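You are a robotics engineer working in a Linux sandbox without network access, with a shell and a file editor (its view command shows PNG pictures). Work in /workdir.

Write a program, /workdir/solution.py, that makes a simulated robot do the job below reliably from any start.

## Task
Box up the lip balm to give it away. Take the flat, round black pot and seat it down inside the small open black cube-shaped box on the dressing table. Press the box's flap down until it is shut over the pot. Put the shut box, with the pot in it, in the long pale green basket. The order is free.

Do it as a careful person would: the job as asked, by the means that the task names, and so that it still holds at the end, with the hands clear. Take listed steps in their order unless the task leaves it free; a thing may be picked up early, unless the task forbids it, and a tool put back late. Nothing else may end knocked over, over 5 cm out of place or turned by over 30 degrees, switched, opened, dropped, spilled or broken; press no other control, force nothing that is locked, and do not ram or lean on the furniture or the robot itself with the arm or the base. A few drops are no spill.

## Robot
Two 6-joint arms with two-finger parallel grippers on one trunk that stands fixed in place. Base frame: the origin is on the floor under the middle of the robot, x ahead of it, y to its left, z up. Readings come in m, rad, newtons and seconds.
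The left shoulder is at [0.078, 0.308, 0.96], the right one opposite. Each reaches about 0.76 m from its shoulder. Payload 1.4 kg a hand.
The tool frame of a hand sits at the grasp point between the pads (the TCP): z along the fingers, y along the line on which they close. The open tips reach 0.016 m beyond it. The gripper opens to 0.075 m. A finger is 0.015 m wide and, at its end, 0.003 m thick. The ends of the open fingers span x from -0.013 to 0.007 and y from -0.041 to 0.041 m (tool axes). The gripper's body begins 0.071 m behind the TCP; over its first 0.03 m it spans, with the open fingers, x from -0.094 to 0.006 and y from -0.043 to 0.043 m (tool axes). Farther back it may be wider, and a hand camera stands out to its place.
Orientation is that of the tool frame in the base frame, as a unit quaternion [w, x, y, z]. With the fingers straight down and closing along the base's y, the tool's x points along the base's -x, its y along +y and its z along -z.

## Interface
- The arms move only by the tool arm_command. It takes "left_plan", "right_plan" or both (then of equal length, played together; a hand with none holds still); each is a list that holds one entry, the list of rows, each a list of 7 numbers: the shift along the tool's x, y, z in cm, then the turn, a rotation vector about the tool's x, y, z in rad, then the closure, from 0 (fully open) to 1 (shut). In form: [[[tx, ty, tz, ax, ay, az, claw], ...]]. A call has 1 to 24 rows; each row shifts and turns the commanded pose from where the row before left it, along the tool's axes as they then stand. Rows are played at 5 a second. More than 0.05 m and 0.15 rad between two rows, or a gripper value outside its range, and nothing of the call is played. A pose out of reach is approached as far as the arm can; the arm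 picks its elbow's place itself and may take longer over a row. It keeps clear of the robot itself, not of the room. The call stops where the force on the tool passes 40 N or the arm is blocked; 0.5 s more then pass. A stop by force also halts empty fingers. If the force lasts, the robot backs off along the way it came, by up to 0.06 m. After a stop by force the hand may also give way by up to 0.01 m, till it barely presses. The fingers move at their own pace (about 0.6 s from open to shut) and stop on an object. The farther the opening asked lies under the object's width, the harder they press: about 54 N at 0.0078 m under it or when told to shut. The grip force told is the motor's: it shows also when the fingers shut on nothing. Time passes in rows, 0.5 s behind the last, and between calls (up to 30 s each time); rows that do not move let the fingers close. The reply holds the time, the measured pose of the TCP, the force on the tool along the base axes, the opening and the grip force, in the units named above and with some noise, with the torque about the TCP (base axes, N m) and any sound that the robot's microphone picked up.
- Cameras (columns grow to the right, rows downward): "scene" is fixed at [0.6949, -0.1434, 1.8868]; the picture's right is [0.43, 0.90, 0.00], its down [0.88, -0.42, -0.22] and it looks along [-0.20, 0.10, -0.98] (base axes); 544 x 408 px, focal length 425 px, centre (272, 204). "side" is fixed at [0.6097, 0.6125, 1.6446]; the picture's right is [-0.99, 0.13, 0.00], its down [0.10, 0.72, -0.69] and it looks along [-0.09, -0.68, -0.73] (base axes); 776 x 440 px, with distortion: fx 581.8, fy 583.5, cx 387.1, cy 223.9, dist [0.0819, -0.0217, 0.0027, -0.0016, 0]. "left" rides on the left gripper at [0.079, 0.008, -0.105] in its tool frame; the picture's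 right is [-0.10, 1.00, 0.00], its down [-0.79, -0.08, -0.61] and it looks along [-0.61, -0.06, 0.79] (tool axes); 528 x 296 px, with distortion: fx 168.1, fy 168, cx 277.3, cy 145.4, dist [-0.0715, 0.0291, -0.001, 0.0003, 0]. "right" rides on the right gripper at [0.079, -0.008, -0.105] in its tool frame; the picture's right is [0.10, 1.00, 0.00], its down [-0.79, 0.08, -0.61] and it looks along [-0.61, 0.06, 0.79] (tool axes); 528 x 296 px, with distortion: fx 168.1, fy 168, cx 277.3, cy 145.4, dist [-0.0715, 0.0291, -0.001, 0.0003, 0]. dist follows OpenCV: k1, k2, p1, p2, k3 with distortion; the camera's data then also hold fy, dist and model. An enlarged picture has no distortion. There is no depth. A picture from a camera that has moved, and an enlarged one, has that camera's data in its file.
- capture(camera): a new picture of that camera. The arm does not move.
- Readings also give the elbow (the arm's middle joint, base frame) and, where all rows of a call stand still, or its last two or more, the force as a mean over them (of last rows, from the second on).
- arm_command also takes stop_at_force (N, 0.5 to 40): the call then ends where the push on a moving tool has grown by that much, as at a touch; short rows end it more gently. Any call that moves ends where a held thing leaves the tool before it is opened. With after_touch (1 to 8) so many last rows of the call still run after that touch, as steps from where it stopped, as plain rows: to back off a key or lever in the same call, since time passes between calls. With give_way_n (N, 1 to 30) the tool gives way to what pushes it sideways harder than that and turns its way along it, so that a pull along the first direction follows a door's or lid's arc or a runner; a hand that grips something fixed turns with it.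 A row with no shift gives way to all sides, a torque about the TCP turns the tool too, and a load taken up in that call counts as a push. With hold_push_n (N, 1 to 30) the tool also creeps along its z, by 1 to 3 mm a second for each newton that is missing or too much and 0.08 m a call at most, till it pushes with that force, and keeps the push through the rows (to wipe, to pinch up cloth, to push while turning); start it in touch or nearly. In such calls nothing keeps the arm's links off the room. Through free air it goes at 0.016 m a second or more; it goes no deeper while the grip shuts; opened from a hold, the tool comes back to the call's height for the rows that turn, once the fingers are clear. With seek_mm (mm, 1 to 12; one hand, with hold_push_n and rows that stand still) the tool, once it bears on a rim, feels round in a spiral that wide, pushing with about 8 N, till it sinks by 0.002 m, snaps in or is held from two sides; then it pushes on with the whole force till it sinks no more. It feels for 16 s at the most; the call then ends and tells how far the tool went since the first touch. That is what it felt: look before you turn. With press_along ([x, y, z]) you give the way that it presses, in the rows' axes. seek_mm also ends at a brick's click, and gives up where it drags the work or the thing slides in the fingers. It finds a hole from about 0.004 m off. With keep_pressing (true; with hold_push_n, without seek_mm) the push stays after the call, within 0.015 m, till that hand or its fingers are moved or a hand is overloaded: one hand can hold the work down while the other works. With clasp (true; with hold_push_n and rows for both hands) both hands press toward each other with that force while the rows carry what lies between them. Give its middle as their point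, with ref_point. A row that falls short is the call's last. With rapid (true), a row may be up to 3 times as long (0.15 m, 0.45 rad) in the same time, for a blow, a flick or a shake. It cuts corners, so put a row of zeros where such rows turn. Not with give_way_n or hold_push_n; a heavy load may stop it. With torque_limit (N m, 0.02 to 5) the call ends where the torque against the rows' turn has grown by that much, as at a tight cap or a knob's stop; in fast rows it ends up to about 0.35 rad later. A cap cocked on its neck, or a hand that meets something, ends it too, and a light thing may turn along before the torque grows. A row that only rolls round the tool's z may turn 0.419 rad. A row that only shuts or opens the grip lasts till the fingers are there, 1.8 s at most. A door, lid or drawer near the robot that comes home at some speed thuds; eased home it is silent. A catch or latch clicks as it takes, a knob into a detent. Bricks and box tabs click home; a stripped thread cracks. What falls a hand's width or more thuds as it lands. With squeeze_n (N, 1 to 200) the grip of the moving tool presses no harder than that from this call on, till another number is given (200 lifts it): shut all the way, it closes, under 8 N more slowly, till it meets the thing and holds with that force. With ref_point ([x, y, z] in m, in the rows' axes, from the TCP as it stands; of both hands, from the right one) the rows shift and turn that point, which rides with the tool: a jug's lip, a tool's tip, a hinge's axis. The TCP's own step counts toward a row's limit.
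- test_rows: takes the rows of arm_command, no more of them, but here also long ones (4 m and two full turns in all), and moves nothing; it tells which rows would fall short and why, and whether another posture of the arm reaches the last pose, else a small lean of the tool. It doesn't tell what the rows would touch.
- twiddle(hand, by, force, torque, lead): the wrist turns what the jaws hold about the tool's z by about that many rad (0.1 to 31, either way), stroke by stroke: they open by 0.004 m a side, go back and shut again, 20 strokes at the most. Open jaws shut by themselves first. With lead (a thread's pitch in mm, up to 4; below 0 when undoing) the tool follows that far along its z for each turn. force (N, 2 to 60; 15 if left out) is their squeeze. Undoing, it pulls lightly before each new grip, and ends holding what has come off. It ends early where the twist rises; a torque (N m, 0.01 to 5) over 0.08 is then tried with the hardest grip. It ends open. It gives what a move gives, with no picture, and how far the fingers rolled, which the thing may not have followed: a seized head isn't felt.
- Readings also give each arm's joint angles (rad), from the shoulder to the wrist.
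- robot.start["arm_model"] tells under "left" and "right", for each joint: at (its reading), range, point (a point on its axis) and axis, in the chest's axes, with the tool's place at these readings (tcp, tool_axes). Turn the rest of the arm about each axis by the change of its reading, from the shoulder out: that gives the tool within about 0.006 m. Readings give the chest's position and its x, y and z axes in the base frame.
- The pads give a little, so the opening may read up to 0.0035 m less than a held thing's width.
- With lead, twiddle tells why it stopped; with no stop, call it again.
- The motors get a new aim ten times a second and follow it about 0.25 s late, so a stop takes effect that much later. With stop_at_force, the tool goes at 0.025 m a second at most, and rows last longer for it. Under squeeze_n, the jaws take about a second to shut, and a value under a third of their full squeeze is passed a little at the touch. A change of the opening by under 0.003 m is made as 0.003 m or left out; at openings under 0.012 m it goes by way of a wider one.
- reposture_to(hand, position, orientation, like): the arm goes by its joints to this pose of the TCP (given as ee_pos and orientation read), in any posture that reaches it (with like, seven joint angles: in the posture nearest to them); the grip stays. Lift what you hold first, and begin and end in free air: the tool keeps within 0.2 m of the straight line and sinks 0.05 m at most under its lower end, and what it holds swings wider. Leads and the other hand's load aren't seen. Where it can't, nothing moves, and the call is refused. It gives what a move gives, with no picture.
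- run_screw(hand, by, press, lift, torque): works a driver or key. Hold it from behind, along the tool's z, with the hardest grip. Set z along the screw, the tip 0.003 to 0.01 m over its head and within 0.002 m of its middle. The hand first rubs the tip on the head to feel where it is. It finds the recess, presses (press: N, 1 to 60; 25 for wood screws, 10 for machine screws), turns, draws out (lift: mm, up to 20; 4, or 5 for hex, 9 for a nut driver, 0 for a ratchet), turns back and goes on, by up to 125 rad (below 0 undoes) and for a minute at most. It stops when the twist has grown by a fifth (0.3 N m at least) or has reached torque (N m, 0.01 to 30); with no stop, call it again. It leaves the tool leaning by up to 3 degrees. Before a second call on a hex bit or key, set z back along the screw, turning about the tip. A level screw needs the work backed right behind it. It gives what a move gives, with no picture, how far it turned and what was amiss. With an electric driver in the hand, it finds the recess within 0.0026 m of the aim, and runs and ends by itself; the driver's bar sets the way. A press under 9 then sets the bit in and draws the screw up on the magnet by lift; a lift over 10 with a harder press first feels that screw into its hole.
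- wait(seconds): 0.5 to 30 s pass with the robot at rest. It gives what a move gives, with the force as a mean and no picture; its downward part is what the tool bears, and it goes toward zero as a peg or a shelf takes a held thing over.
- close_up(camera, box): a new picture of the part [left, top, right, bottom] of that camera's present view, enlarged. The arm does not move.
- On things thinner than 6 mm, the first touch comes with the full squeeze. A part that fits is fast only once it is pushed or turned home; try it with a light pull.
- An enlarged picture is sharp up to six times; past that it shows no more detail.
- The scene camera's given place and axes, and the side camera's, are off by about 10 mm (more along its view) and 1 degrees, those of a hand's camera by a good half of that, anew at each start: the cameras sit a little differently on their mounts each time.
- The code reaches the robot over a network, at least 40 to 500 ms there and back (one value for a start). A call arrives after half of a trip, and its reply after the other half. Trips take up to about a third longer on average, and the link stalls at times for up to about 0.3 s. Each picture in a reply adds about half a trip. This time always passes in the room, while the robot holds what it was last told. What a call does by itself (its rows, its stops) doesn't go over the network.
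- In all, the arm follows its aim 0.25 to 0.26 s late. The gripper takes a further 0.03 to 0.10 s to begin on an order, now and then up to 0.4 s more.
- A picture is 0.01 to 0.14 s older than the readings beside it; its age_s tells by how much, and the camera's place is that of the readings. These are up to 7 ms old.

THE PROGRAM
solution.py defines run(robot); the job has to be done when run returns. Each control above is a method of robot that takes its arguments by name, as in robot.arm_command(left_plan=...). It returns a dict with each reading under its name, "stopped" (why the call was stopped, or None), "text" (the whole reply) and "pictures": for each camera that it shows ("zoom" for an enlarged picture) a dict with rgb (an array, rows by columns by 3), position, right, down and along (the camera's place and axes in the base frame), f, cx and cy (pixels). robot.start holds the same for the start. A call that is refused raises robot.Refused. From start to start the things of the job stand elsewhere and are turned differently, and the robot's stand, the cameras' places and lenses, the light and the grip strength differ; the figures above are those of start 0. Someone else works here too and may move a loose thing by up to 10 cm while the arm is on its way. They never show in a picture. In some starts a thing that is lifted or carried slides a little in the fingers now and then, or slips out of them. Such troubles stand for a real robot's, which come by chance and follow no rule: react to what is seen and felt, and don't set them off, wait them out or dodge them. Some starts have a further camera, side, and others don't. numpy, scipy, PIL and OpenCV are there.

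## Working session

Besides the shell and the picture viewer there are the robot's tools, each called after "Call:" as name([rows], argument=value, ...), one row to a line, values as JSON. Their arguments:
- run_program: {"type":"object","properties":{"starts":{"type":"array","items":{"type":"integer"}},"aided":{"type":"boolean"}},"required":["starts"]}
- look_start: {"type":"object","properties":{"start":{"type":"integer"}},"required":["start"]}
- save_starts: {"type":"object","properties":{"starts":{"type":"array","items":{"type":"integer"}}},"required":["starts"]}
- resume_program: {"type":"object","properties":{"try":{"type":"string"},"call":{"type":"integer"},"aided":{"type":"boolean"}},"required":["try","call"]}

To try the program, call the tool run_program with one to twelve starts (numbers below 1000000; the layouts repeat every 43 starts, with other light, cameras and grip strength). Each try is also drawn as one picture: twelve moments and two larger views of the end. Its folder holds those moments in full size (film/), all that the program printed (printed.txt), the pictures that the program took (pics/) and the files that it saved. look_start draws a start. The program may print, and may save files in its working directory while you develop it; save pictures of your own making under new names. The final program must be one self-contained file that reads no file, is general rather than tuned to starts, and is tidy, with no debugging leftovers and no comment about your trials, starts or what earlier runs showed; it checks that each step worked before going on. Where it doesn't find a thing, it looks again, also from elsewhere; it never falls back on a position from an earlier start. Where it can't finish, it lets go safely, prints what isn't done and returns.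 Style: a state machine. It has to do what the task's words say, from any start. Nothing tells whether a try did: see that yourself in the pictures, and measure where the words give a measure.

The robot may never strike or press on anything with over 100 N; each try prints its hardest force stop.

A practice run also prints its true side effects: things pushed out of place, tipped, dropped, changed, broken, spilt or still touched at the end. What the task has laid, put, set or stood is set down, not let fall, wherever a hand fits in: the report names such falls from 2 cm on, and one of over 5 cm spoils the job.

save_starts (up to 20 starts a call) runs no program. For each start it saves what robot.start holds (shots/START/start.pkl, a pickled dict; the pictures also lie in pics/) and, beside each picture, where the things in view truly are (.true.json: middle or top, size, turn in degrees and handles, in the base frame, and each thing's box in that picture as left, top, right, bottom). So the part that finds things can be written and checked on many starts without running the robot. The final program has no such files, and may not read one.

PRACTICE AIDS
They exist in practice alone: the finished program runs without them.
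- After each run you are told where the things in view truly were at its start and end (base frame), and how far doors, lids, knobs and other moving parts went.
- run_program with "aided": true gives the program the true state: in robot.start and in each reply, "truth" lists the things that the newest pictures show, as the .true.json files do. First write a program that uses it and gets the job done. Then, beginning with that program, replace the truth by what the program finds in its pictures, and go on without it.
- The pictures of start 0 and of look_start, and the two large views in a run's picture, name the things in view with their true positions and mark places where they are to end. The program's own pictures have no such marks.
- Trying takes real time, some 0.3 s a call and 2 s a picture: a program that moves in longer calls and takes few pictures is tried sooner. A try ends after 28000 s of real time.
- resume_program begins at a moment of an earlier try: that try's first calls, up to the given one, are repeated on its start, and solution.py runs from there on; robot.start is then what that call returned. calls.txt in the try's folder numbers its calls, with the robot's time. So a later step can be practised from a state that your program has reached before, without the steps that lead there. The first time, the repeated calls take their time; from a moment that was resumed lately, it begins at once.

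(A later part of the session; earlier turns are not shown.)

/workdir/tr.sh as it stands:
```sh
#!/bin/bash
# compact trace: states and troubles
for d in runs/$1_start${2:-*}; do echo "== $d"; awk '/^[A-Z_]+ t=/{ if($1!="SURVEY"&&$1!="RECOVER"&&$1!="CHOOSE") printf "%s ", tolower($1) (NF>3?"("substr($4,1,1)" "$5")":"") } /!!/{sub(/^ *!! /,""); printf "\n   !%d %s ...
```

Call:
run_program(starts=[138,2023,2030,2044,3031,3074,3033,3005,3012,3019,3026,3040], aided=true)

```text
start 138: the program ran to its end; ended at 291 s after 134 calls; force stops 0; side effects: none; picture: runs/030_start138/film.png
truly, at the start (base frame, m): lip balm pot middle [0.63, 0.2, 0.764], turned -90.0 degrees; lip balm box middle [0.666, -0.059, 0.77], turned -98.0 degrees; lip balm box flap middle [0.692, -0.063, 0.813], turned to 105.0 degrees (shut 0.0, open 170.0); give away basket top [0.665, -0.327, 0.752], turned 148.0 degrees; give away basket middle [0.665, -0.327, 0.778], turned 148.0 degrees
truly, at the end (base frame, m): lip balm pot middle [0.6, -0.29, 0.766], turned -118.0 degrees; lip balm box middle [0.599, -0.29, 0.773], turned -131.0 degrees; lip balm box flap middle [0.599, -0.29, 0.794], turned to -0.0 degrees (shut 0.0, open 170.0); give away basket top [0.665, -0.327, 0.752], turned 148.0 degrees; slim liquid lipstick wand cap middle [0.26, 0.794, 0.652], turned -9.0 degrees; slim liquid lipstick wand cap middle [0.242, 0.796, 0.651], turned 17.0 degrees
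truly, parts that move: lip balm box flap turns from 0 (shut) to 170 (open) degrees: 105 at the start, -0 to 105 on the way, -0 at the end; parcel scale tare button slides from 0 (shut) to 2 (open) mm: -0 at the start, -0 to -0 on the way, -0 at the end; lipstick carton flap turns from 0 (shut) to 170 (open) degrees: -0 at the start, -0 to -0 on the way, -0 at the end; lipstick carton flap turns from 0 (shut) to 170 (open) degrees: -0 at the start, -0 to -0 on the way, -0 at the end; lipstick carton flap turns from 0 (shut) to 170 (open) degrees: -0 at the start, -0 to -0 on the way, -0 at the end; right unit top drawer slides from 0 (shut) to 400 (open) mm: 0 at the start, 0 to 0 on the way, 0 at the end; cooler door turns from 0 (shut) to 115 (open) degrees: 0 at the start, 0 to 0 on the way, 0 at the end; right unit second drawer slides from 0 (shut) to 400 (open) mm: 0 at the start, 0 to 0 on the way, 0 at the end
setbacks 0 moves 1 delivered True calls 134

start 2023: the program ran to its end; ended at 303 s after 136 calls; force stops 0; side effects: none; picture: runs/030_start2023/film.png
truly, at the start (base frame, m): lip balm pot middle [0.58, 0.2, 0.764], turned -90.0 degrees; lip balm box middle [0.671, -0.015, 0.77], turned 89.0 degrees; lip balm box flap middle [0.645, -0.014, 0.813], turned to 105.0 degrees (shut 0.0, open 170.0); give away basket top [0.59, -0.161, 0.752], turned 164.0 degrees; give away basket middle [0.59, -0.161, 0.778], turned 164.0 degrees; slim liquid lipstick wand cap middle [0.21, 0.794, 0.652], turned -9.0 degrees
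truly, at the end (base frame, m): lip balm pot middle [0.546, -0.146, 0.766], turned -77.0 degrees; lip balm box middle [0.545, -0.146, 0.773], turned -105.0 degrees; lip balm box flap middle [0.545, -0.146, 0.794], turned to -0.0 degrees (shut 0.0, open 170.0); give away basket top [0.59, -0.161, 0.752], turned 164.0 degrees; slim liquid lipstick wand cap middle [0.21, 0.794, 0.652], turned -9.0 degrees; slim liquid lipstick wand cap middle [0.192, 0.796, 0.651], turned 17.0 degrees; slim liquid lipstick wand cap middle [0.2, 0.807, 0.652], turned -47.0 degrees; slim liquid lipstick wand cap middle [0.16, 0.8, 0.652], turned 0.0 degrees; lip palette box middle [0.241, 0.769, 0.64], turned 123.0 degrees
truly, parts that move: lip balm box flap turns from 0 (shut) to 170 (open) degrees: 105 at the start, -0 to 105 on the way, -0 at the end; parcel scale tare button slides from 0 (shut) to 2 (open) mm: -0 at the start, -0 to -0 on the way, -0 at the end; lipstick carton flap turns from 0 (shut) to 170 (open) degrees: -0 at the start, -0 to -0 on the way, -0 at the end; lipstick carton flap turns from 0 (shut) to 170 (open) degrees: -0 at the start, -0 to -0 on the way, -0 at the end; lipstick carton flap turns from 0 (shut) to 170 (open) degrees: -0 at the start, -0 to -0 on the way, -0 at the end; right unit top drawer slides from 0 (shut) to 400 (open) mm: 0 at the start, 0 to 0 on the way, 0 at the end
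setbacks 0 moves 1 delivered True calls 136

start 2030: the program ran to its end; ended at 282 s after 141 calls; force stops 0; side effects: none; picture: runs/030_start2030/film.png
truly, at the start (base frame, m): lip balm pot middle [0.63, 0.2, 0.764], turned -90.0 degrees; lip balm box middle [0.666, -0.059, 0.77], turned -98.0 degrees; lip balm box flap middle [0.692, -0.063, 0.813], turned to 105.0 degrees (shut 0.0, open 170.0); give away basket top [0.665, -0.327, 0.752], turned 148.0 degrees; give away basket middle [0.665, -0.327, 0.778], turned 148.0 degrees
truly, at the end (base frame, m): lip balm pot middle [0.604, -0.288, 0.766], turned -115.0 degrees; lip balm box middle [0.603, -0.288, 0.773], turned -122.0 degrees; lip balm box flap middle [0.603, -0.288, 0.794], turned to 0.0 degrees (shut 0.0, open 170.0); give away basket top [0.665, -0.327, 0.752], turned 148.0 degrees; slim liquid lipstick wand cap middle [0.26, 0.794, 0.652], turned -9.0 degrees; slim liquid lipstick wand cap middle [0.242, 0.796, 0.651], turned 17.0 degrees
truly, parts that move: lip balm box flap turns from 0 (shut) to 170 (open) degrees: 105 at the start, -0 to 105 on the way, 0 at the end; parcel scale tare button slides from 0 (shut) to 2 (open) mm: -0 at the start, -0 to -0 on the way, -0 at the end; lipstick carton flap turns from 0 (shut) to 170 (open) degrees: -0 at the start, -0 to -0 on the way, -0 at the end; lipstick carton flap turns from 0 (shut) to 170 (open) degrees: -0 at the start, -0 to -0 on the way, -0 at the end; lipstick carton flap turns from 0 (shut) to 170 (open) degrees: -0 at the start, -0 to -0 on the way, -0 at the end; right unit top drawer slides from 0 (shut) to 400 (open) mm: 0 at the start, 0 to 0 on the way, 0 at the end; cooler door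 turns from 0 (shut) to 115 (open) degrees: 0 at the start, 0 to 0 on the way, 0 at the end; right unit second drawer slides from 0 (shut) to 400 (open) mm: 0 at the start, 0 to 0 on the way, 0 at the end
setbacks 0 moves 1 delivered True calls 141

start 2044: the program ran to its end; ended at 327 s after 134 calls; force stops 0; side effects: none; picture: runs/030_start2044/film.png
truly, at the start (base frame, m): lip balm pot middle [0.68, 0.2, 0.764], turned -90.0 degrees; lip balm box middle [0.646, -0.113, 0.77], turned 60.0 degrees; lip balm box flap middle [0.623, -0.1, 0.813], turned to 105.0 degrees (shut 0.0, open 170.0); give away basket top [0.82, -0.22, 0.752], turned 135.0 degrees
truly, at the end (base frame, m): lip balm pot middle [0.771, -0.167, 0.766], turned -114.0 degrees; lip balm box middle [0.77, -0.167, 0.773], turned -145.0 degrees; lip balm box flap middle [0.77, -0.167, 0.794], turned to -0.0 degrees (shut 0.0, open 170.0); give away basket top [0.82, -0.22, 0.752], turned 135.0 degrees; slim liquid lipstick wand cap middle [0.292, 0.796, 0.651], turned 17.0 degrees
truly, parts that move: lip balm box flap turns from 0 (shut) to 170 (open) degrees: 105 at the start, -0 to 105.9 on the way, -0 at the end; parcel scale tare button slides from 0 (shut) to 2 (open) mm: -0 at the start, -0 to -0 on the way, -0 at the end; right unit top drawer slides from 0 (shut) to 400 (open) mm: 0 at the start, 0 to 0 on the way, 0 at the end; lipstick carton flap turns from 0 (shut) to 170 (open) degrees: -0 at the start, -0 to -0 on the way, -0 at the end; lipstick carton flap turns from 0 (shut) to 170 (open) degrees: -0 at the start, -0 to -0 on the way, -0 at the end; lipstick carton flap turns from 0 (shut) to 170 (open) degrees: -0 at the start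, -0 to -0 on the way, -0 at the end; cooler door turns from 0 (shut) to 115 (open) degrees: 0 at the start, 0 to 0 on the way, 0 at the end; right unit second drawer slides from 0 (shut) to 400 (open) mm: 0 at the start, 0 to 0 on the way, 0 at the end
setbacks 0 moves 1 delivered True calls 134

start 3031: the program ran to its end; ended at 293 s after 142 calls; force stops 0; side effects: none; picture: runs/030_start3031/film.png
truly, at the start (base frame, m): lip balm pot middle [0.68, 0.2, 0.764], turned -90.0 degrees; lip balm box middle [0.637, -0.116, 0.77], turned 108.0 degrees; lip balm box flap middle [0.612, -0.124, 0.813], turned to 105.0 degrees (shut 0.0, open 170.0); give away basket top [0.798, -0.186, 0.752], turned 94.0 degrees
truly, at the end (base frame, m): lip balm pot middle [0.804, -0.26, 0.766], turned -152.0 degrees; lip balm box middle [0.804, -0.26, 0.773], turned -176.0 degrees; lip balm box flap middle [0.804, -0.26, 0.794], turned to -0.0 degrees (shut 0.0, open 170.0); give away basket top [0.798, -0.186, 0.752], turned 94.0 degrees; slim liquid lipstick wand cap middle [0.292, 0.796, 0.651], turned 17.0 degrees; slim liquid lipstick wand cap middle [0.26, 0.8, 0.652], turned 0.0 degrees; slim liquid lipstick wand cap middle [0.31, 0.794, 0.652], turned -9.0 degrees; slim liquid lipstick wand cap middle [0.22, 0.803, 0.652], turned -32.0 degrees
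truly, parts that move: lip balm box flap turns from 0 (shut) to 170 (open) degrees: 105 at the start, -0 to 105.1 on the way, -0 at the end; parcel scale tare button slides from 0 (shut) to 2 (open) mm: -0 at the start, -0 to -0 on the way, -0 at the end; right unit top drawer slides from 0 (shut) to 400 (open) mm: 0 at the start, 0 to 0 on the way, 0 at the end; lipstick carton flap turns from 0 (shut) to 170 (open) degrees: -0 at the start, -0 to -0 on the way, -0 at the end; lipstick twist barrel turns from 0 (shut) to 360 (open) degrees: -0 at the start, -0 to -0 on the way, -0 at the end; lipstick twist barrel turns from 0 (shut) to 360 (open) degrees: -0 at the start, -0 to -0 on the way, -0 at the end; lipstick carton flap turns from 0 (shut) to 170 (open) degrees: -0 at the start, -0 to -0 on the way, -0 at the end; cooler door turns from 0 (shut) to 115 (open) degrees: 0 at the start, 0 to 0 on the way, 0 at the end
setbacks 0 moves 1 delivered True calls 142

start 3074: the program ran to its end; ended at 338 s after 159 calls; force stops 0; side effects: none; picture: runs/030_start3074/film.png
truly, at the start (base frame, m): lip balm pot middle [0.68, 0.2, 0.764], turned -90.0 degrees; lip balm box middle [0.637, -0.116, 0.77], turned 108.0 degrees; lip balm box flap middle [0.612, -0.124, 0.813], turned to 105.0 degrees (shut 0.0, open 170.0); give away basket top [0.798, -0.186, 0.752], turned 94.0 degrees
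truly, at the end (base frame, m): lip balm pot middle [0.81, -0.266, 0.766], turned -144.0 degrees; lip balm box middle [0.809, -0.265, 0.773], turned -177.0 degrees; lip balm box flap middle [0.809, -0.265, 0.794], turned to -0.0 degrees (shut 0.0, open 170.0); give away basket top [0.798, -0.186, 0.752], turned 94.0 degrees; slim liquid lipstick wand cap middle [0.292, 0.796, 0.651], turned 17.0 degrees; slim liquid lipstick wand cap middle [0.26, 0.8, 0.652], turned 0.0 degrees; slim liquid lipstick wand cap middle [0.31, 0.794, 0.652], turned -9.0 degrees; slim liquid lipstick wand cap middle [0.22, 0.803, 0.652], turned -32.0 degrees
truly, parts that move: lip balm box flap turns from 0 (shut) to 170 (open) degrees: 105 at the start, -0 to 105.9 on the way, -0 at the end; parcel scale tare button slides from 0 (shut) to 2 (open) mm: -0 at the start, -0 to -0 on the way, -0 at the end; right unit top drawer slides from 0 (shut) to 400 (open) mm: 0 at the start, 0 to 0 on the way, 0 at the end; lipstick carton flap turns from 0 (shut) to 170 (open) degrees: -0 at the start, -0 to -0 on the way, -0 at the end; lipstick bullet slides from 0 (shut) to 16 (open) mm: -0 at the start, -0 to -0 on the way, -0 at the end; lipstick twist barrel turns from 0 (shut) to 360 (open) degrees: -0 at the start, -0 to -0 on the way, -0 at the end; lipstick twist barrel turns from 0 (shut) to 360 (open) degrees: -0 at the start, -0 to -0 on the way, -0 at the end; lipstick carton flap turns from 0 (shut) to 170 (open) degrees: -0 at the start, -0 to -0 on the way, -0 at the end
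setbacks 0 moves 1 delivered True calls 159

start 3033: the program ran to its end; ended at 586 s after 295 calls; force stops 0; side effects: none; picture: runs/030_start3033/film.png
truly, at the start (base frame, m): lip balm pot middle [0.68, 0.2, 0.764], turned -90.0 degrees; lip balm box middle [0.646, -0.113, 0.77], turned 60.0 degrees; lip balm box flap middle [0.623, -0.1, 0.813], turned to 105.0 degrees (shut 0.0, open 170.0); give away basket top [0.82, -0.22, 0.752], turned 135.0 degrees
truly, at the end (base frame, m): lip balm pot middle [0.77, -0.161, 0.766], turned -120.0 degrees; lip balm box middle [0.77, -0.162, 0.773], turned -138.0 degrees; lip balm box flap middle [0.77, -0.162, 0.794], turned to -0.0 degrees (shut 0.0, open 170.0); give away basket top [0.82, -0.22, 0.752], turned 135.0 degrees
truly, parts that move: lip balm box flap turns from 0 (shut) to 170 (open) degrees: 105 at the start, -0 to 105.1 on the way, -0 at the end; parcel scale tare button slides from 0 (shut) to 2 (open) mm: -0 at the start, -0 to -0 on the way, -0 at the end; right unit top drawer slides from 0 (shut) to 400 (open) mm: 0 at the start, 0 to 0 on the way, 0 at the end; lipstick carton flap turns from 0 (shut) to 170 (open) degrees: -0 at the start, -0 to -0 on the way, -0 at the end; lipstick carton flap turns from 0 (shut) to 170 (open) degrees: -0 at the start, -0 to -0 on the way, -0 at the end; cooler door turns from 0 (shut) to 115 (open) degrees: 0 at the start, 0 to 0 on the way, 0 at the end; right unit second drawer slides from 0 (shut) to 400 (open) mm: 0 at the start, 0 to 0 on the way, 0 at the end
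setbacks 1 moves 2 delivered True calls 295

start 3005: the program ran to its end; ended at 254 s after 123 calls; force stops 0; side effects: none; picture: runs/030_start3005/film.png
truly, at the start (base frame, m): lip balm pot middle [0.63, 0.15, 0.764], turned -90.0 degrees; lip balm box middle [0.549, -0.182, 0.77], turned 118.0 degrees; lip balm box flap middle [0.526, -0.194, 0.813], turned to 105.0 degrees (shut 0.0, open 170.0); give away basket top [0.755, -0.34, 0.752], turned 44.0 degrees
truly, at the end (base frame, m): lip balm pot middle [0.696, -0.392, 0.766], turned 157.0 degrees; lip balm box middle [0.696, -0.393, 0.773], turned 143.0 degrees; lip balm box flap middle [0.696, -0.393, 0.794], turned to -0.0 degrees (shut 0.0, open 170.0); give away basket top [0.755, -0.34, 0.752], turned 44.0 degrees; slim liquid lipstick wand cap middle [0.242, 0.746, 0.651], turned 17.0 degrees; slim liquid lipstick wand cap middle [0.26, 0.744, 0.652], turned -9.0 degrees; slim liquid lipstick wand cap middle [0.21, 0.75, 0.652], turned 0.0 degrees; slim liquid lipstick wand cap middle [0.25, 0.757, 0.652], turned -47.0 degrees; slim liquid lipstick wand cap middle [0.17, 0.753, 0.652], turned -32.0 degrees; slim liquid lipstick wand cap middle [0.22, 0.762, 0.652], turned 35.0 degrees; slim liquid lipstick wand cap middle [0.236, 0.768, 0.652], turned -83.0 degrees; lip palette box middle [0.291, 0.719, 0.64], turned 123.0 degrees; short liquid lipstick wand cap middle [0.185, 0.754, 0.64], turned 19.0 degrees; slim liquid lipstick wand cap middle [0.26, 0.78, 0.652], turned -41.0 degrees; slim liquid lipstick wand cap middle [0.243, 0.781, 0.652], turned 32.0 degrees; slim liquid lipstick wand cap middle [0.294, 0.779, 0.65], turned 50.0 degrees
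truly, parts that move: lip balm box flap turns from 0 (shut) to 170 (open) degrees: 105 at the start, -0 to 105.1 on the way, -0 at the end; right unit top drawer slides from 0 (shut) to 400 (open) mm: 0 at the start, 0 to 0 on the way, 0 at the end; lipstick carton flap turns from 0 (shut) to 170 (open) degrees: -0 at the start, -0 to -0 on the way, -0 at the end; lipstick carton flap turns from 0 (shut) to 170 (open) degrees: -0 at the start, -0 to -0 on the way, -0 at the end; lipstick carton flap turns from 0 (shut) to 170 (open) degrees: -0 at the start, -0 to -0 on the way, -0 at the end; parcel scale tare button slides from 0 (shut) to 2 (open) mm: -0 at the start, -0 to -0 on the way, -0 at the end; cooler door turns from 0 (shut) to 115 (open) degrees: 0 at the start, 0 to 0 on the way, 0 at the end; right unit second drawer slides from 0 (shut) to 400 (open) mm: 0 at the start, 0 to 0 on the way, 0 at the end
setbacks 0 moves 1 delivered True calls 123

start 3012: the program ran to its end; ended at 330 s after 139 calls; force stops 0; side effects: none; picture: runs/030_start3012/film.png
truly, at the start (base frame, m): lip balm pot middle [0.58, 0.2, 0.764], turned -90.0 degrees; lip balm box middle [0.671, -0.015, 0.77], turned 89.0 degrees; lip balm box flap middle [0.645, -0.014, 0.813], turned to 105.0 degrees (shut 0.0, open 170.0); give away basket top [0.59, -0.161, 0.752], turned 164.0 degrees; give away basket middle [0.59, -0.161, 0.778], turned 164.0 degrees; slim liquid lipstick wand cap middle [0.21, 0.794, 0.652], turned -9.0 degrees
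truly, at the end (base frame, m): lip balm pot middle [0.545, -0.145, 0.766], turned -73.0 degrees; lip balm box middle [0.545, -0.146, 0.773], turned -107.0 degrees; lip balm box flap middle [0.545, -0.146, 0.794], turned to -0.0 degrees (shut 0.0, open 170.0); give away basket top [0.59, -0.161, 0.752], turned 164.0 degrees; slim liquid lipstick wand cap middle [0.21, 0.794, 0.652], turned -9.0 degrees; slim liquid lipstick wand cap middle [0.192, 0.796, 0.651], turned 17.0 degrees; slim liquid lipstick wand cap middle [0.2, 0.807, 0.652], turned -47.0 degrees; slim liquid lipstick wand cap middle [0.16, 0.8, 0.652], turned 0.0 degrees; lip palette box middle [0.241, 0.769, 0.64], turned 123.0 degrees
truly, parts that move: lip balm box flap turns from 0 (shut) to 170 (open) degrees: 105 at the start, -0 to 105 on the way, -0 at the end; parcel scale tare button slides from 0 (shut) to 2 (open) mm: -0 at the start, -0 to -0 on the way, -0 at the end; lipstick carton flap turns from 0 (shut) to 170 (open) degrees: -0 at the start, -0 to -0 on the way, -0 at the end; lipstick carton flap turns from 0 (shut) to 170 (open) degrees: -0 at the start, -0 to -0 on the way, -0 at the end; lipstick carton flap turns from 0 (shut) to 170 (open) degrees: -0 at the start, -0 to -0 on the way, -0 at the end; right unit top drawer slides from 0 (shut) to 400 (open) mm: 0 at the start, 0 to 0 on the way, 0 at the end
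setbacks 0 moves 1 delivered True calls 139

start 3019: the program ran to its end; ended at 288 s after 137 calls; force stops 0; side effects: none; picture: runs/030_start3019/film.png
truly, at the start (base frame, m): lip balm pot middle [0.63, 0.2, 0.764], turned -90.0 degrees; lip balm box middle [0.666, -0.059, 0.77], turned -98.0 degrees; lip balm box flap middle [0.692, -0.063, 0.813], turned to 105.0 degrees (shut 0.0, open 170.0); give away basket top [0.665, -0.327, 0.752], turned 148.0 degrees
truly, at the end (base frame, m): lip balm pot middle [0.605, -0.287, 0.766], turned -112.0 degrees; lip balm box middle [0.605, -0.287, 0.773], turned -122.0 degrees; lip balm box flap middle [0.605, -0.287, 0.794], turned to 0.0 degrees (shut 0.0, open 170.0); give away basket top [0.665, -0.327, 0.752], turned 148.0 degrees; slim liquid lipstick wand cap middle [0.26, 0.794, 0.652], turned -9.0 degrees; slim liquid lipstick wand cap middle [0.242, 0.796, 0.651], turned 17.0 degrees
truly, parts that move: lip balm box flap turns from 0 (shut) to 170 (open) degrees: 105 at the start, -0 to 105.2 on the way, 0 at the end; parcel scale tare button slides from 0 (shut) to 2 (open) mm: -0 at the start, -0 to -0 on the way, -0 at the end; lipstick carton flap turns from 0 (shut) to 170 (open) degrees: -0 at the start, -0 to -0 on the way, -0 at the end; lipstick carton flap turns from 0 (shut) to 170 (open) degrees: -0 at the start, -0 to -0 on the way, -0 at the end; lipstick bullet slides from 0 (shut) to 16 (open) mm: -0 at the start, -0 to -0 on the way, -0 at the end; lipstick twist barrel turns from 0 (shut) to 360 (open) degrees: -0 at the start, -0 to -0 on the way, -0 at the end; lipstick carton flap turns from 0 (shut) to 170 (open) degrees: -0 at the start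, -0 to -0 on the way, -0 at the end; right unit top drawer slides from 0 (shut) to 400 (open) mm: 0 at the start, 0 to 0 on the way, 0 at the end
setbacks 0 moves 1 delivered True calls 137

start 3026: the program ran to its end; ended at 366 s after 145 calls; force stops 0; side effects: none; picture: runs/030_start3026/film.png
truly, at the start (base frame, m): lip balm pot middle [0.63, 0.2, 0.764], turned -90.0 degrees; lip balm box middle [0.564, -0.079, 0.77], turned 60.0 degrees; lip balm box flap middle [0.541, -0.066, 0.813], turned to 105.0 degrees (shut 0.0, open 170.0); give away basket top [0.716, -0.226, 0.752], turned -111.0 degrees
truly, at the end (base frame, m): lip balm pot middle [0.687, -0.295, 0.766], turned -146.0 degrees; lip balm box middle [0.687, -0.294, 0.773], turned 160.0 degrees; lip balm box flap middle [0.687, -0.294, 0.794], turned to -0.0 degrees (shut 0.0, open 170.0); give away basket top [0.717, -0.226, 0.752], turned -111.0 degrees; slim liquid lipstick wand cap middle [0.242, 0.796, 0.651], turned 17.0 degrees; slim liquid lipstick wand cap middle [0.26, 0.794, 0.652], turned -9.0 degrees; slim liquid lipstick wand cap middle [0.21, 0.8, 0.652], turned 0.0 degrees; slim liquid lipstick wand cap middle [0.25, 0.807, 0.652], turned -47.0 degrees; slim liquid lipstick wand cap middle [0.17, 0.803, 0.652], turned -32.0 degrees; slim liquid lipstick wand cap middle [0.22, 0.812, 0.652], turned 35.0 degrees; lip palette box middle [0.291, 0.769, 0.64], turned 123.0 degrees; slim liquid lipstick wand cap middle [0.236, 0.818, 0.652], turned -83.0 degrees
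truly, parts that move: lip balm box flap turns from 0 (shut) to 170 (open) degrees: 105 at the start, -0 to 122.2 on the way, -0 at the end; parcel scale tare button slides from 0 (shut) to 2 (open) mm: -0 at the start, -0 to -0 on the way, -0 at the end; lipstick carton flap turns from 0 (shut) to 170 (open) degrees: -0 at the start, -0 to -0 on the way, -0 at the end; lipstick carton flap turns from 0 (shut) to 170 (open) degrees: -0 at the start, -0 to -0 on the way, -0 at the end; right unit top drawer slides from 0 (shut) to 400 (open) mm: 0 at the start, 0 to 0 on the way, 0 at the end; cooler door turns from 0 (shut) to 115 (open) degrees: 0 at the start, 0 to 0 on the way, 0 at the end; right unit second drawer slides from 0 (shut) to 400 (open) mm: 0 at the start, 0 to 0 on the way, 0 at the end
setbacks 0 moves 1 delivered True calls 145

start 3040: the program ran to its end; ended at 346 s after 148 calls; force stops 0; side effects: none; picture: runs/030_start3040/film.png
truly, at the start (base frame, m): lip balm pot middle [0.58, 0.2, 0.764], turned -90.0 degrees; lip balm box middle [0.578, -0.008, 0.77], turned 95.0 degrees; lip balm box flap middle [0.552, -0.01, 0.813], turned to 105.0 degrees (shut 0.0, open 170.0); give away basket top [0.584, -0.176, 0.752], turned 97.0 degrees; give away basket middle [0.584, -0.176, 0.778], turned 97.0 degrees
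truly, at the end (base frame, m): lip balm pot middle [0.591, -0.229, 0.766], turned -161.0 degrees; lip balm box middle [0.592, -0.228, 0.773], turned -174.0 degrees; lip balm box flap middle [0.592, -0.228, 0.794], turned to -0.0 degrees (shut 0.0, open 170.0); give away basket top [0.584, -0.176, 0.752], turned 97.0 degrees; slim liquid lipstick wand cap middle [0.21, 0.794, 0.652], turned -9.0 degrees; slim liquid lipstick wand cap middle [0.192, 0.796, 0.651], turned 17.0 degrees
truly, parts that move: lip balm box flap turns from 0 (shut) to 170 (open) degrees: 105 at the start, -0 to 105.5 on the way, -0 at the end; lipstick carton flap turns from 0 (shut) to 170 (open) degrees: -0 at the start, -0 to -0 on the way, -0 at the end; lipstick carton flap turns from 0 (shut) to 170 (open) degrees: -0 at the start, -0 to -0 on the way, -0 at the end; parcel scale tare button slides from 0 (shut) to 2 (open) mm: -0 at the start, -0 to -0 on the way, -0 at the end; lipstick carton flap turns from 0 (shut) to 170 (open) degrees: -0 at the start, -0 to -0 on the way, -0 at the end; right unit top drawer slides from 0 (shut) to 400 (open) mm: 0 at the start, 0 to 0 on the way, 0 at the end; cooler door turns from 0 (shut) to 115 (open) degrees: 0 at the start, 0 to 0 on the way, 0 at the end; right unit second drawer slides from 0 (shut) to 400 (open) mm: 0 at the start, 0 to 0 on the way, 0 at the end
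setbacks 1 moves 1 delivered True calls 148
```

```bash
cd /workdir && cp -r src src_030 && ls && ./tr.sh 030 | head -150
```

```text
build.sh
cal0.py
cal1.py
ds.py
dump.py
ed.py
fit0.py
fits.pkl
kin.py
lay.py
lib0.py
lib1.py
m.py
mk.sh
mock.py
mont.py
pick.py
pics
rect.py
runs
shots
solution.py
solution_025.py
src
src_015
src_017
src_018
src_020
src_022
src_025
src_027
src_030
start0
t_1045.py
t_160.py
t_bad.py
t_bare.py
t_bask.py
t_bk.py
t_bk2.py
t_dbg.py
t_dbg2.py
t_del.py
t_del2.py
t_fit.py
t_fl5.py
t_flap4.py
t_hand.py
t_hand2.py
t_held.py
t_held2.py
t_held3.py
t_held4.py
t_held5.py
t_held6.py
t_held7.py
t_hinge.py
t_id.py
t_id2.py
t_id3.py
t_id4.py
t_id5.py
t_iou.py
t_lid.py
t_lid2.py
t_ly.py
t_ly2.py
t_ly3.py
t_mc.py
t_nom.py
t_plan.py
t_pot.py
t_pot2.py
t_seam.py
t_show.py
t_slid.py
t_survey.py
t_sw.py
t_tip.py
t_tip2.py
t_w.py
tp.sh
tr.sh
v
== runs/030_start138
get_bearings move_box(l 4.6) fetch_pot(l 0.2) seat_pot shut_flap(r 0.2) deliver(r 1.1) finish Done: the pot is in the shut box, and the box is in the green basket.
== runs/030_start2023
get_bearings move_box(r 6.9) fetch_pot(l 1.9) seat_pot shut_flap(r 0.0) deliver(r 1.0) finish Done: the pot is in the shut box, and the box is in the green basket.
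== runs/030_start2030
get_bearings move_box(l 3.8) fetch_pot(l 0.0) seat_pot shut_flap(r 0.2) deliver(r 1.2) finish Done: the pot is in the shut box, and the box is in the green basket.
== runs/030_start2044
get_bearings move_box(r 24.4) fetch_pot(l 7.3) seat_pot shut_flap(r 0.1) deliver(r 9.9) finish Done: the pot is in the shut box, and the box is in the green basket.
== runs/030_start3005
get_bearings move_box(r 7.1) fetch_pot(l 0.2) seat_pot shut_flap(r 0.1) deliver(r 2.4) finish Done: the pot is in the shut box, and the box is in the green basket.
== runs/030_start3012
get_bearings move_box(r 6.4) fetch_pot(l 2.1) seat_pot shut_flap(r 0.0) deliver(r 0.9) finish Done: the pot is in the shut box, and the box is in the green basket.
== runs/030_start3019
get_bearings move_box(l 3.9) fetch_pot(l 0.0) seat_pot shut_flap(r 0.2) deliver(r 1.2) finish Done: the pot is in the shut box, and the box is in the green basket.
== runs/030_start3026
get_bearings move_box(r 8.7) fetch_pot(l 3.3) seat_pot get_bearings shut_flap(r 0.2) deliver(r 1.5) finish Done: the pot is in the shut box, and the box is in the green basket.
== runs/030_start3031
get_bearings move_box(r 16.2) fetch_pot(l 3.4) seat_pot shut_flap(r 0.1) deliver(r 5.9) finish Done: the pot is in the shut box, and the box is in the green basket.
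== runs/030_start3033
get_bearings move_box(r 18.6) fetch_pot(l 7.1) seat_pot 
   !157 Awkward in seat_pot: the pot does not go into the box
move_box(r 11.8) fetch_pot(l 0.3) seat_pot shut_flap(r 0.3) deliver(r 6.0) finish Done: the pot is in the shut box, and the box is in the green basket.
== runs/030_start3040
get_bearings move_box(l 5.9) 
   !35 Trouble in feel_load: the box is not held properly
move_box(l 5.5) fetch_pot(l 0.2) seat_pot shut_flap(r 0.0) deliver(r 0.2) finish Done: the pot is in the shut box, and the box is in the green basket.
== runs/030_start3074
get_bearings move_box(r 19.5) fetch_pot(l 6.1) seat_pot shut_flap(r 0.1) deliver(r 6.0) finish Done: the pot is in the shut box, and the box is in the green basket.
```

```bash
cd /workdir && cat mk.sh && wc -l src/*
```

```text
#!/bin/bash
cd /workdir; ./build.sh 10_geom.py 20_vision.py 30_arm.py 40_survey.py 45_table.py 50_plan.py 60_job.py "$@" && python3 -c "import solution"
   211 src/10_geom.py
   185 src/20_vision.py
   233 src/30_arm.py
    88 src/40_survey.py
   201 src/45_table.py
   304 src/50_plan.py
   555 src/60_job.py
    21 src/x_dev.py
    15 src/x_drop.py
    75 src/x_exp1.py
    51 src/x_exp2.py
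    42 src/x_exp3.py
    16 src/x_exp4.py
    24 src/x_flap.py
    97 src/x_log.py
    34 src/x_util.py
  2152 total
```

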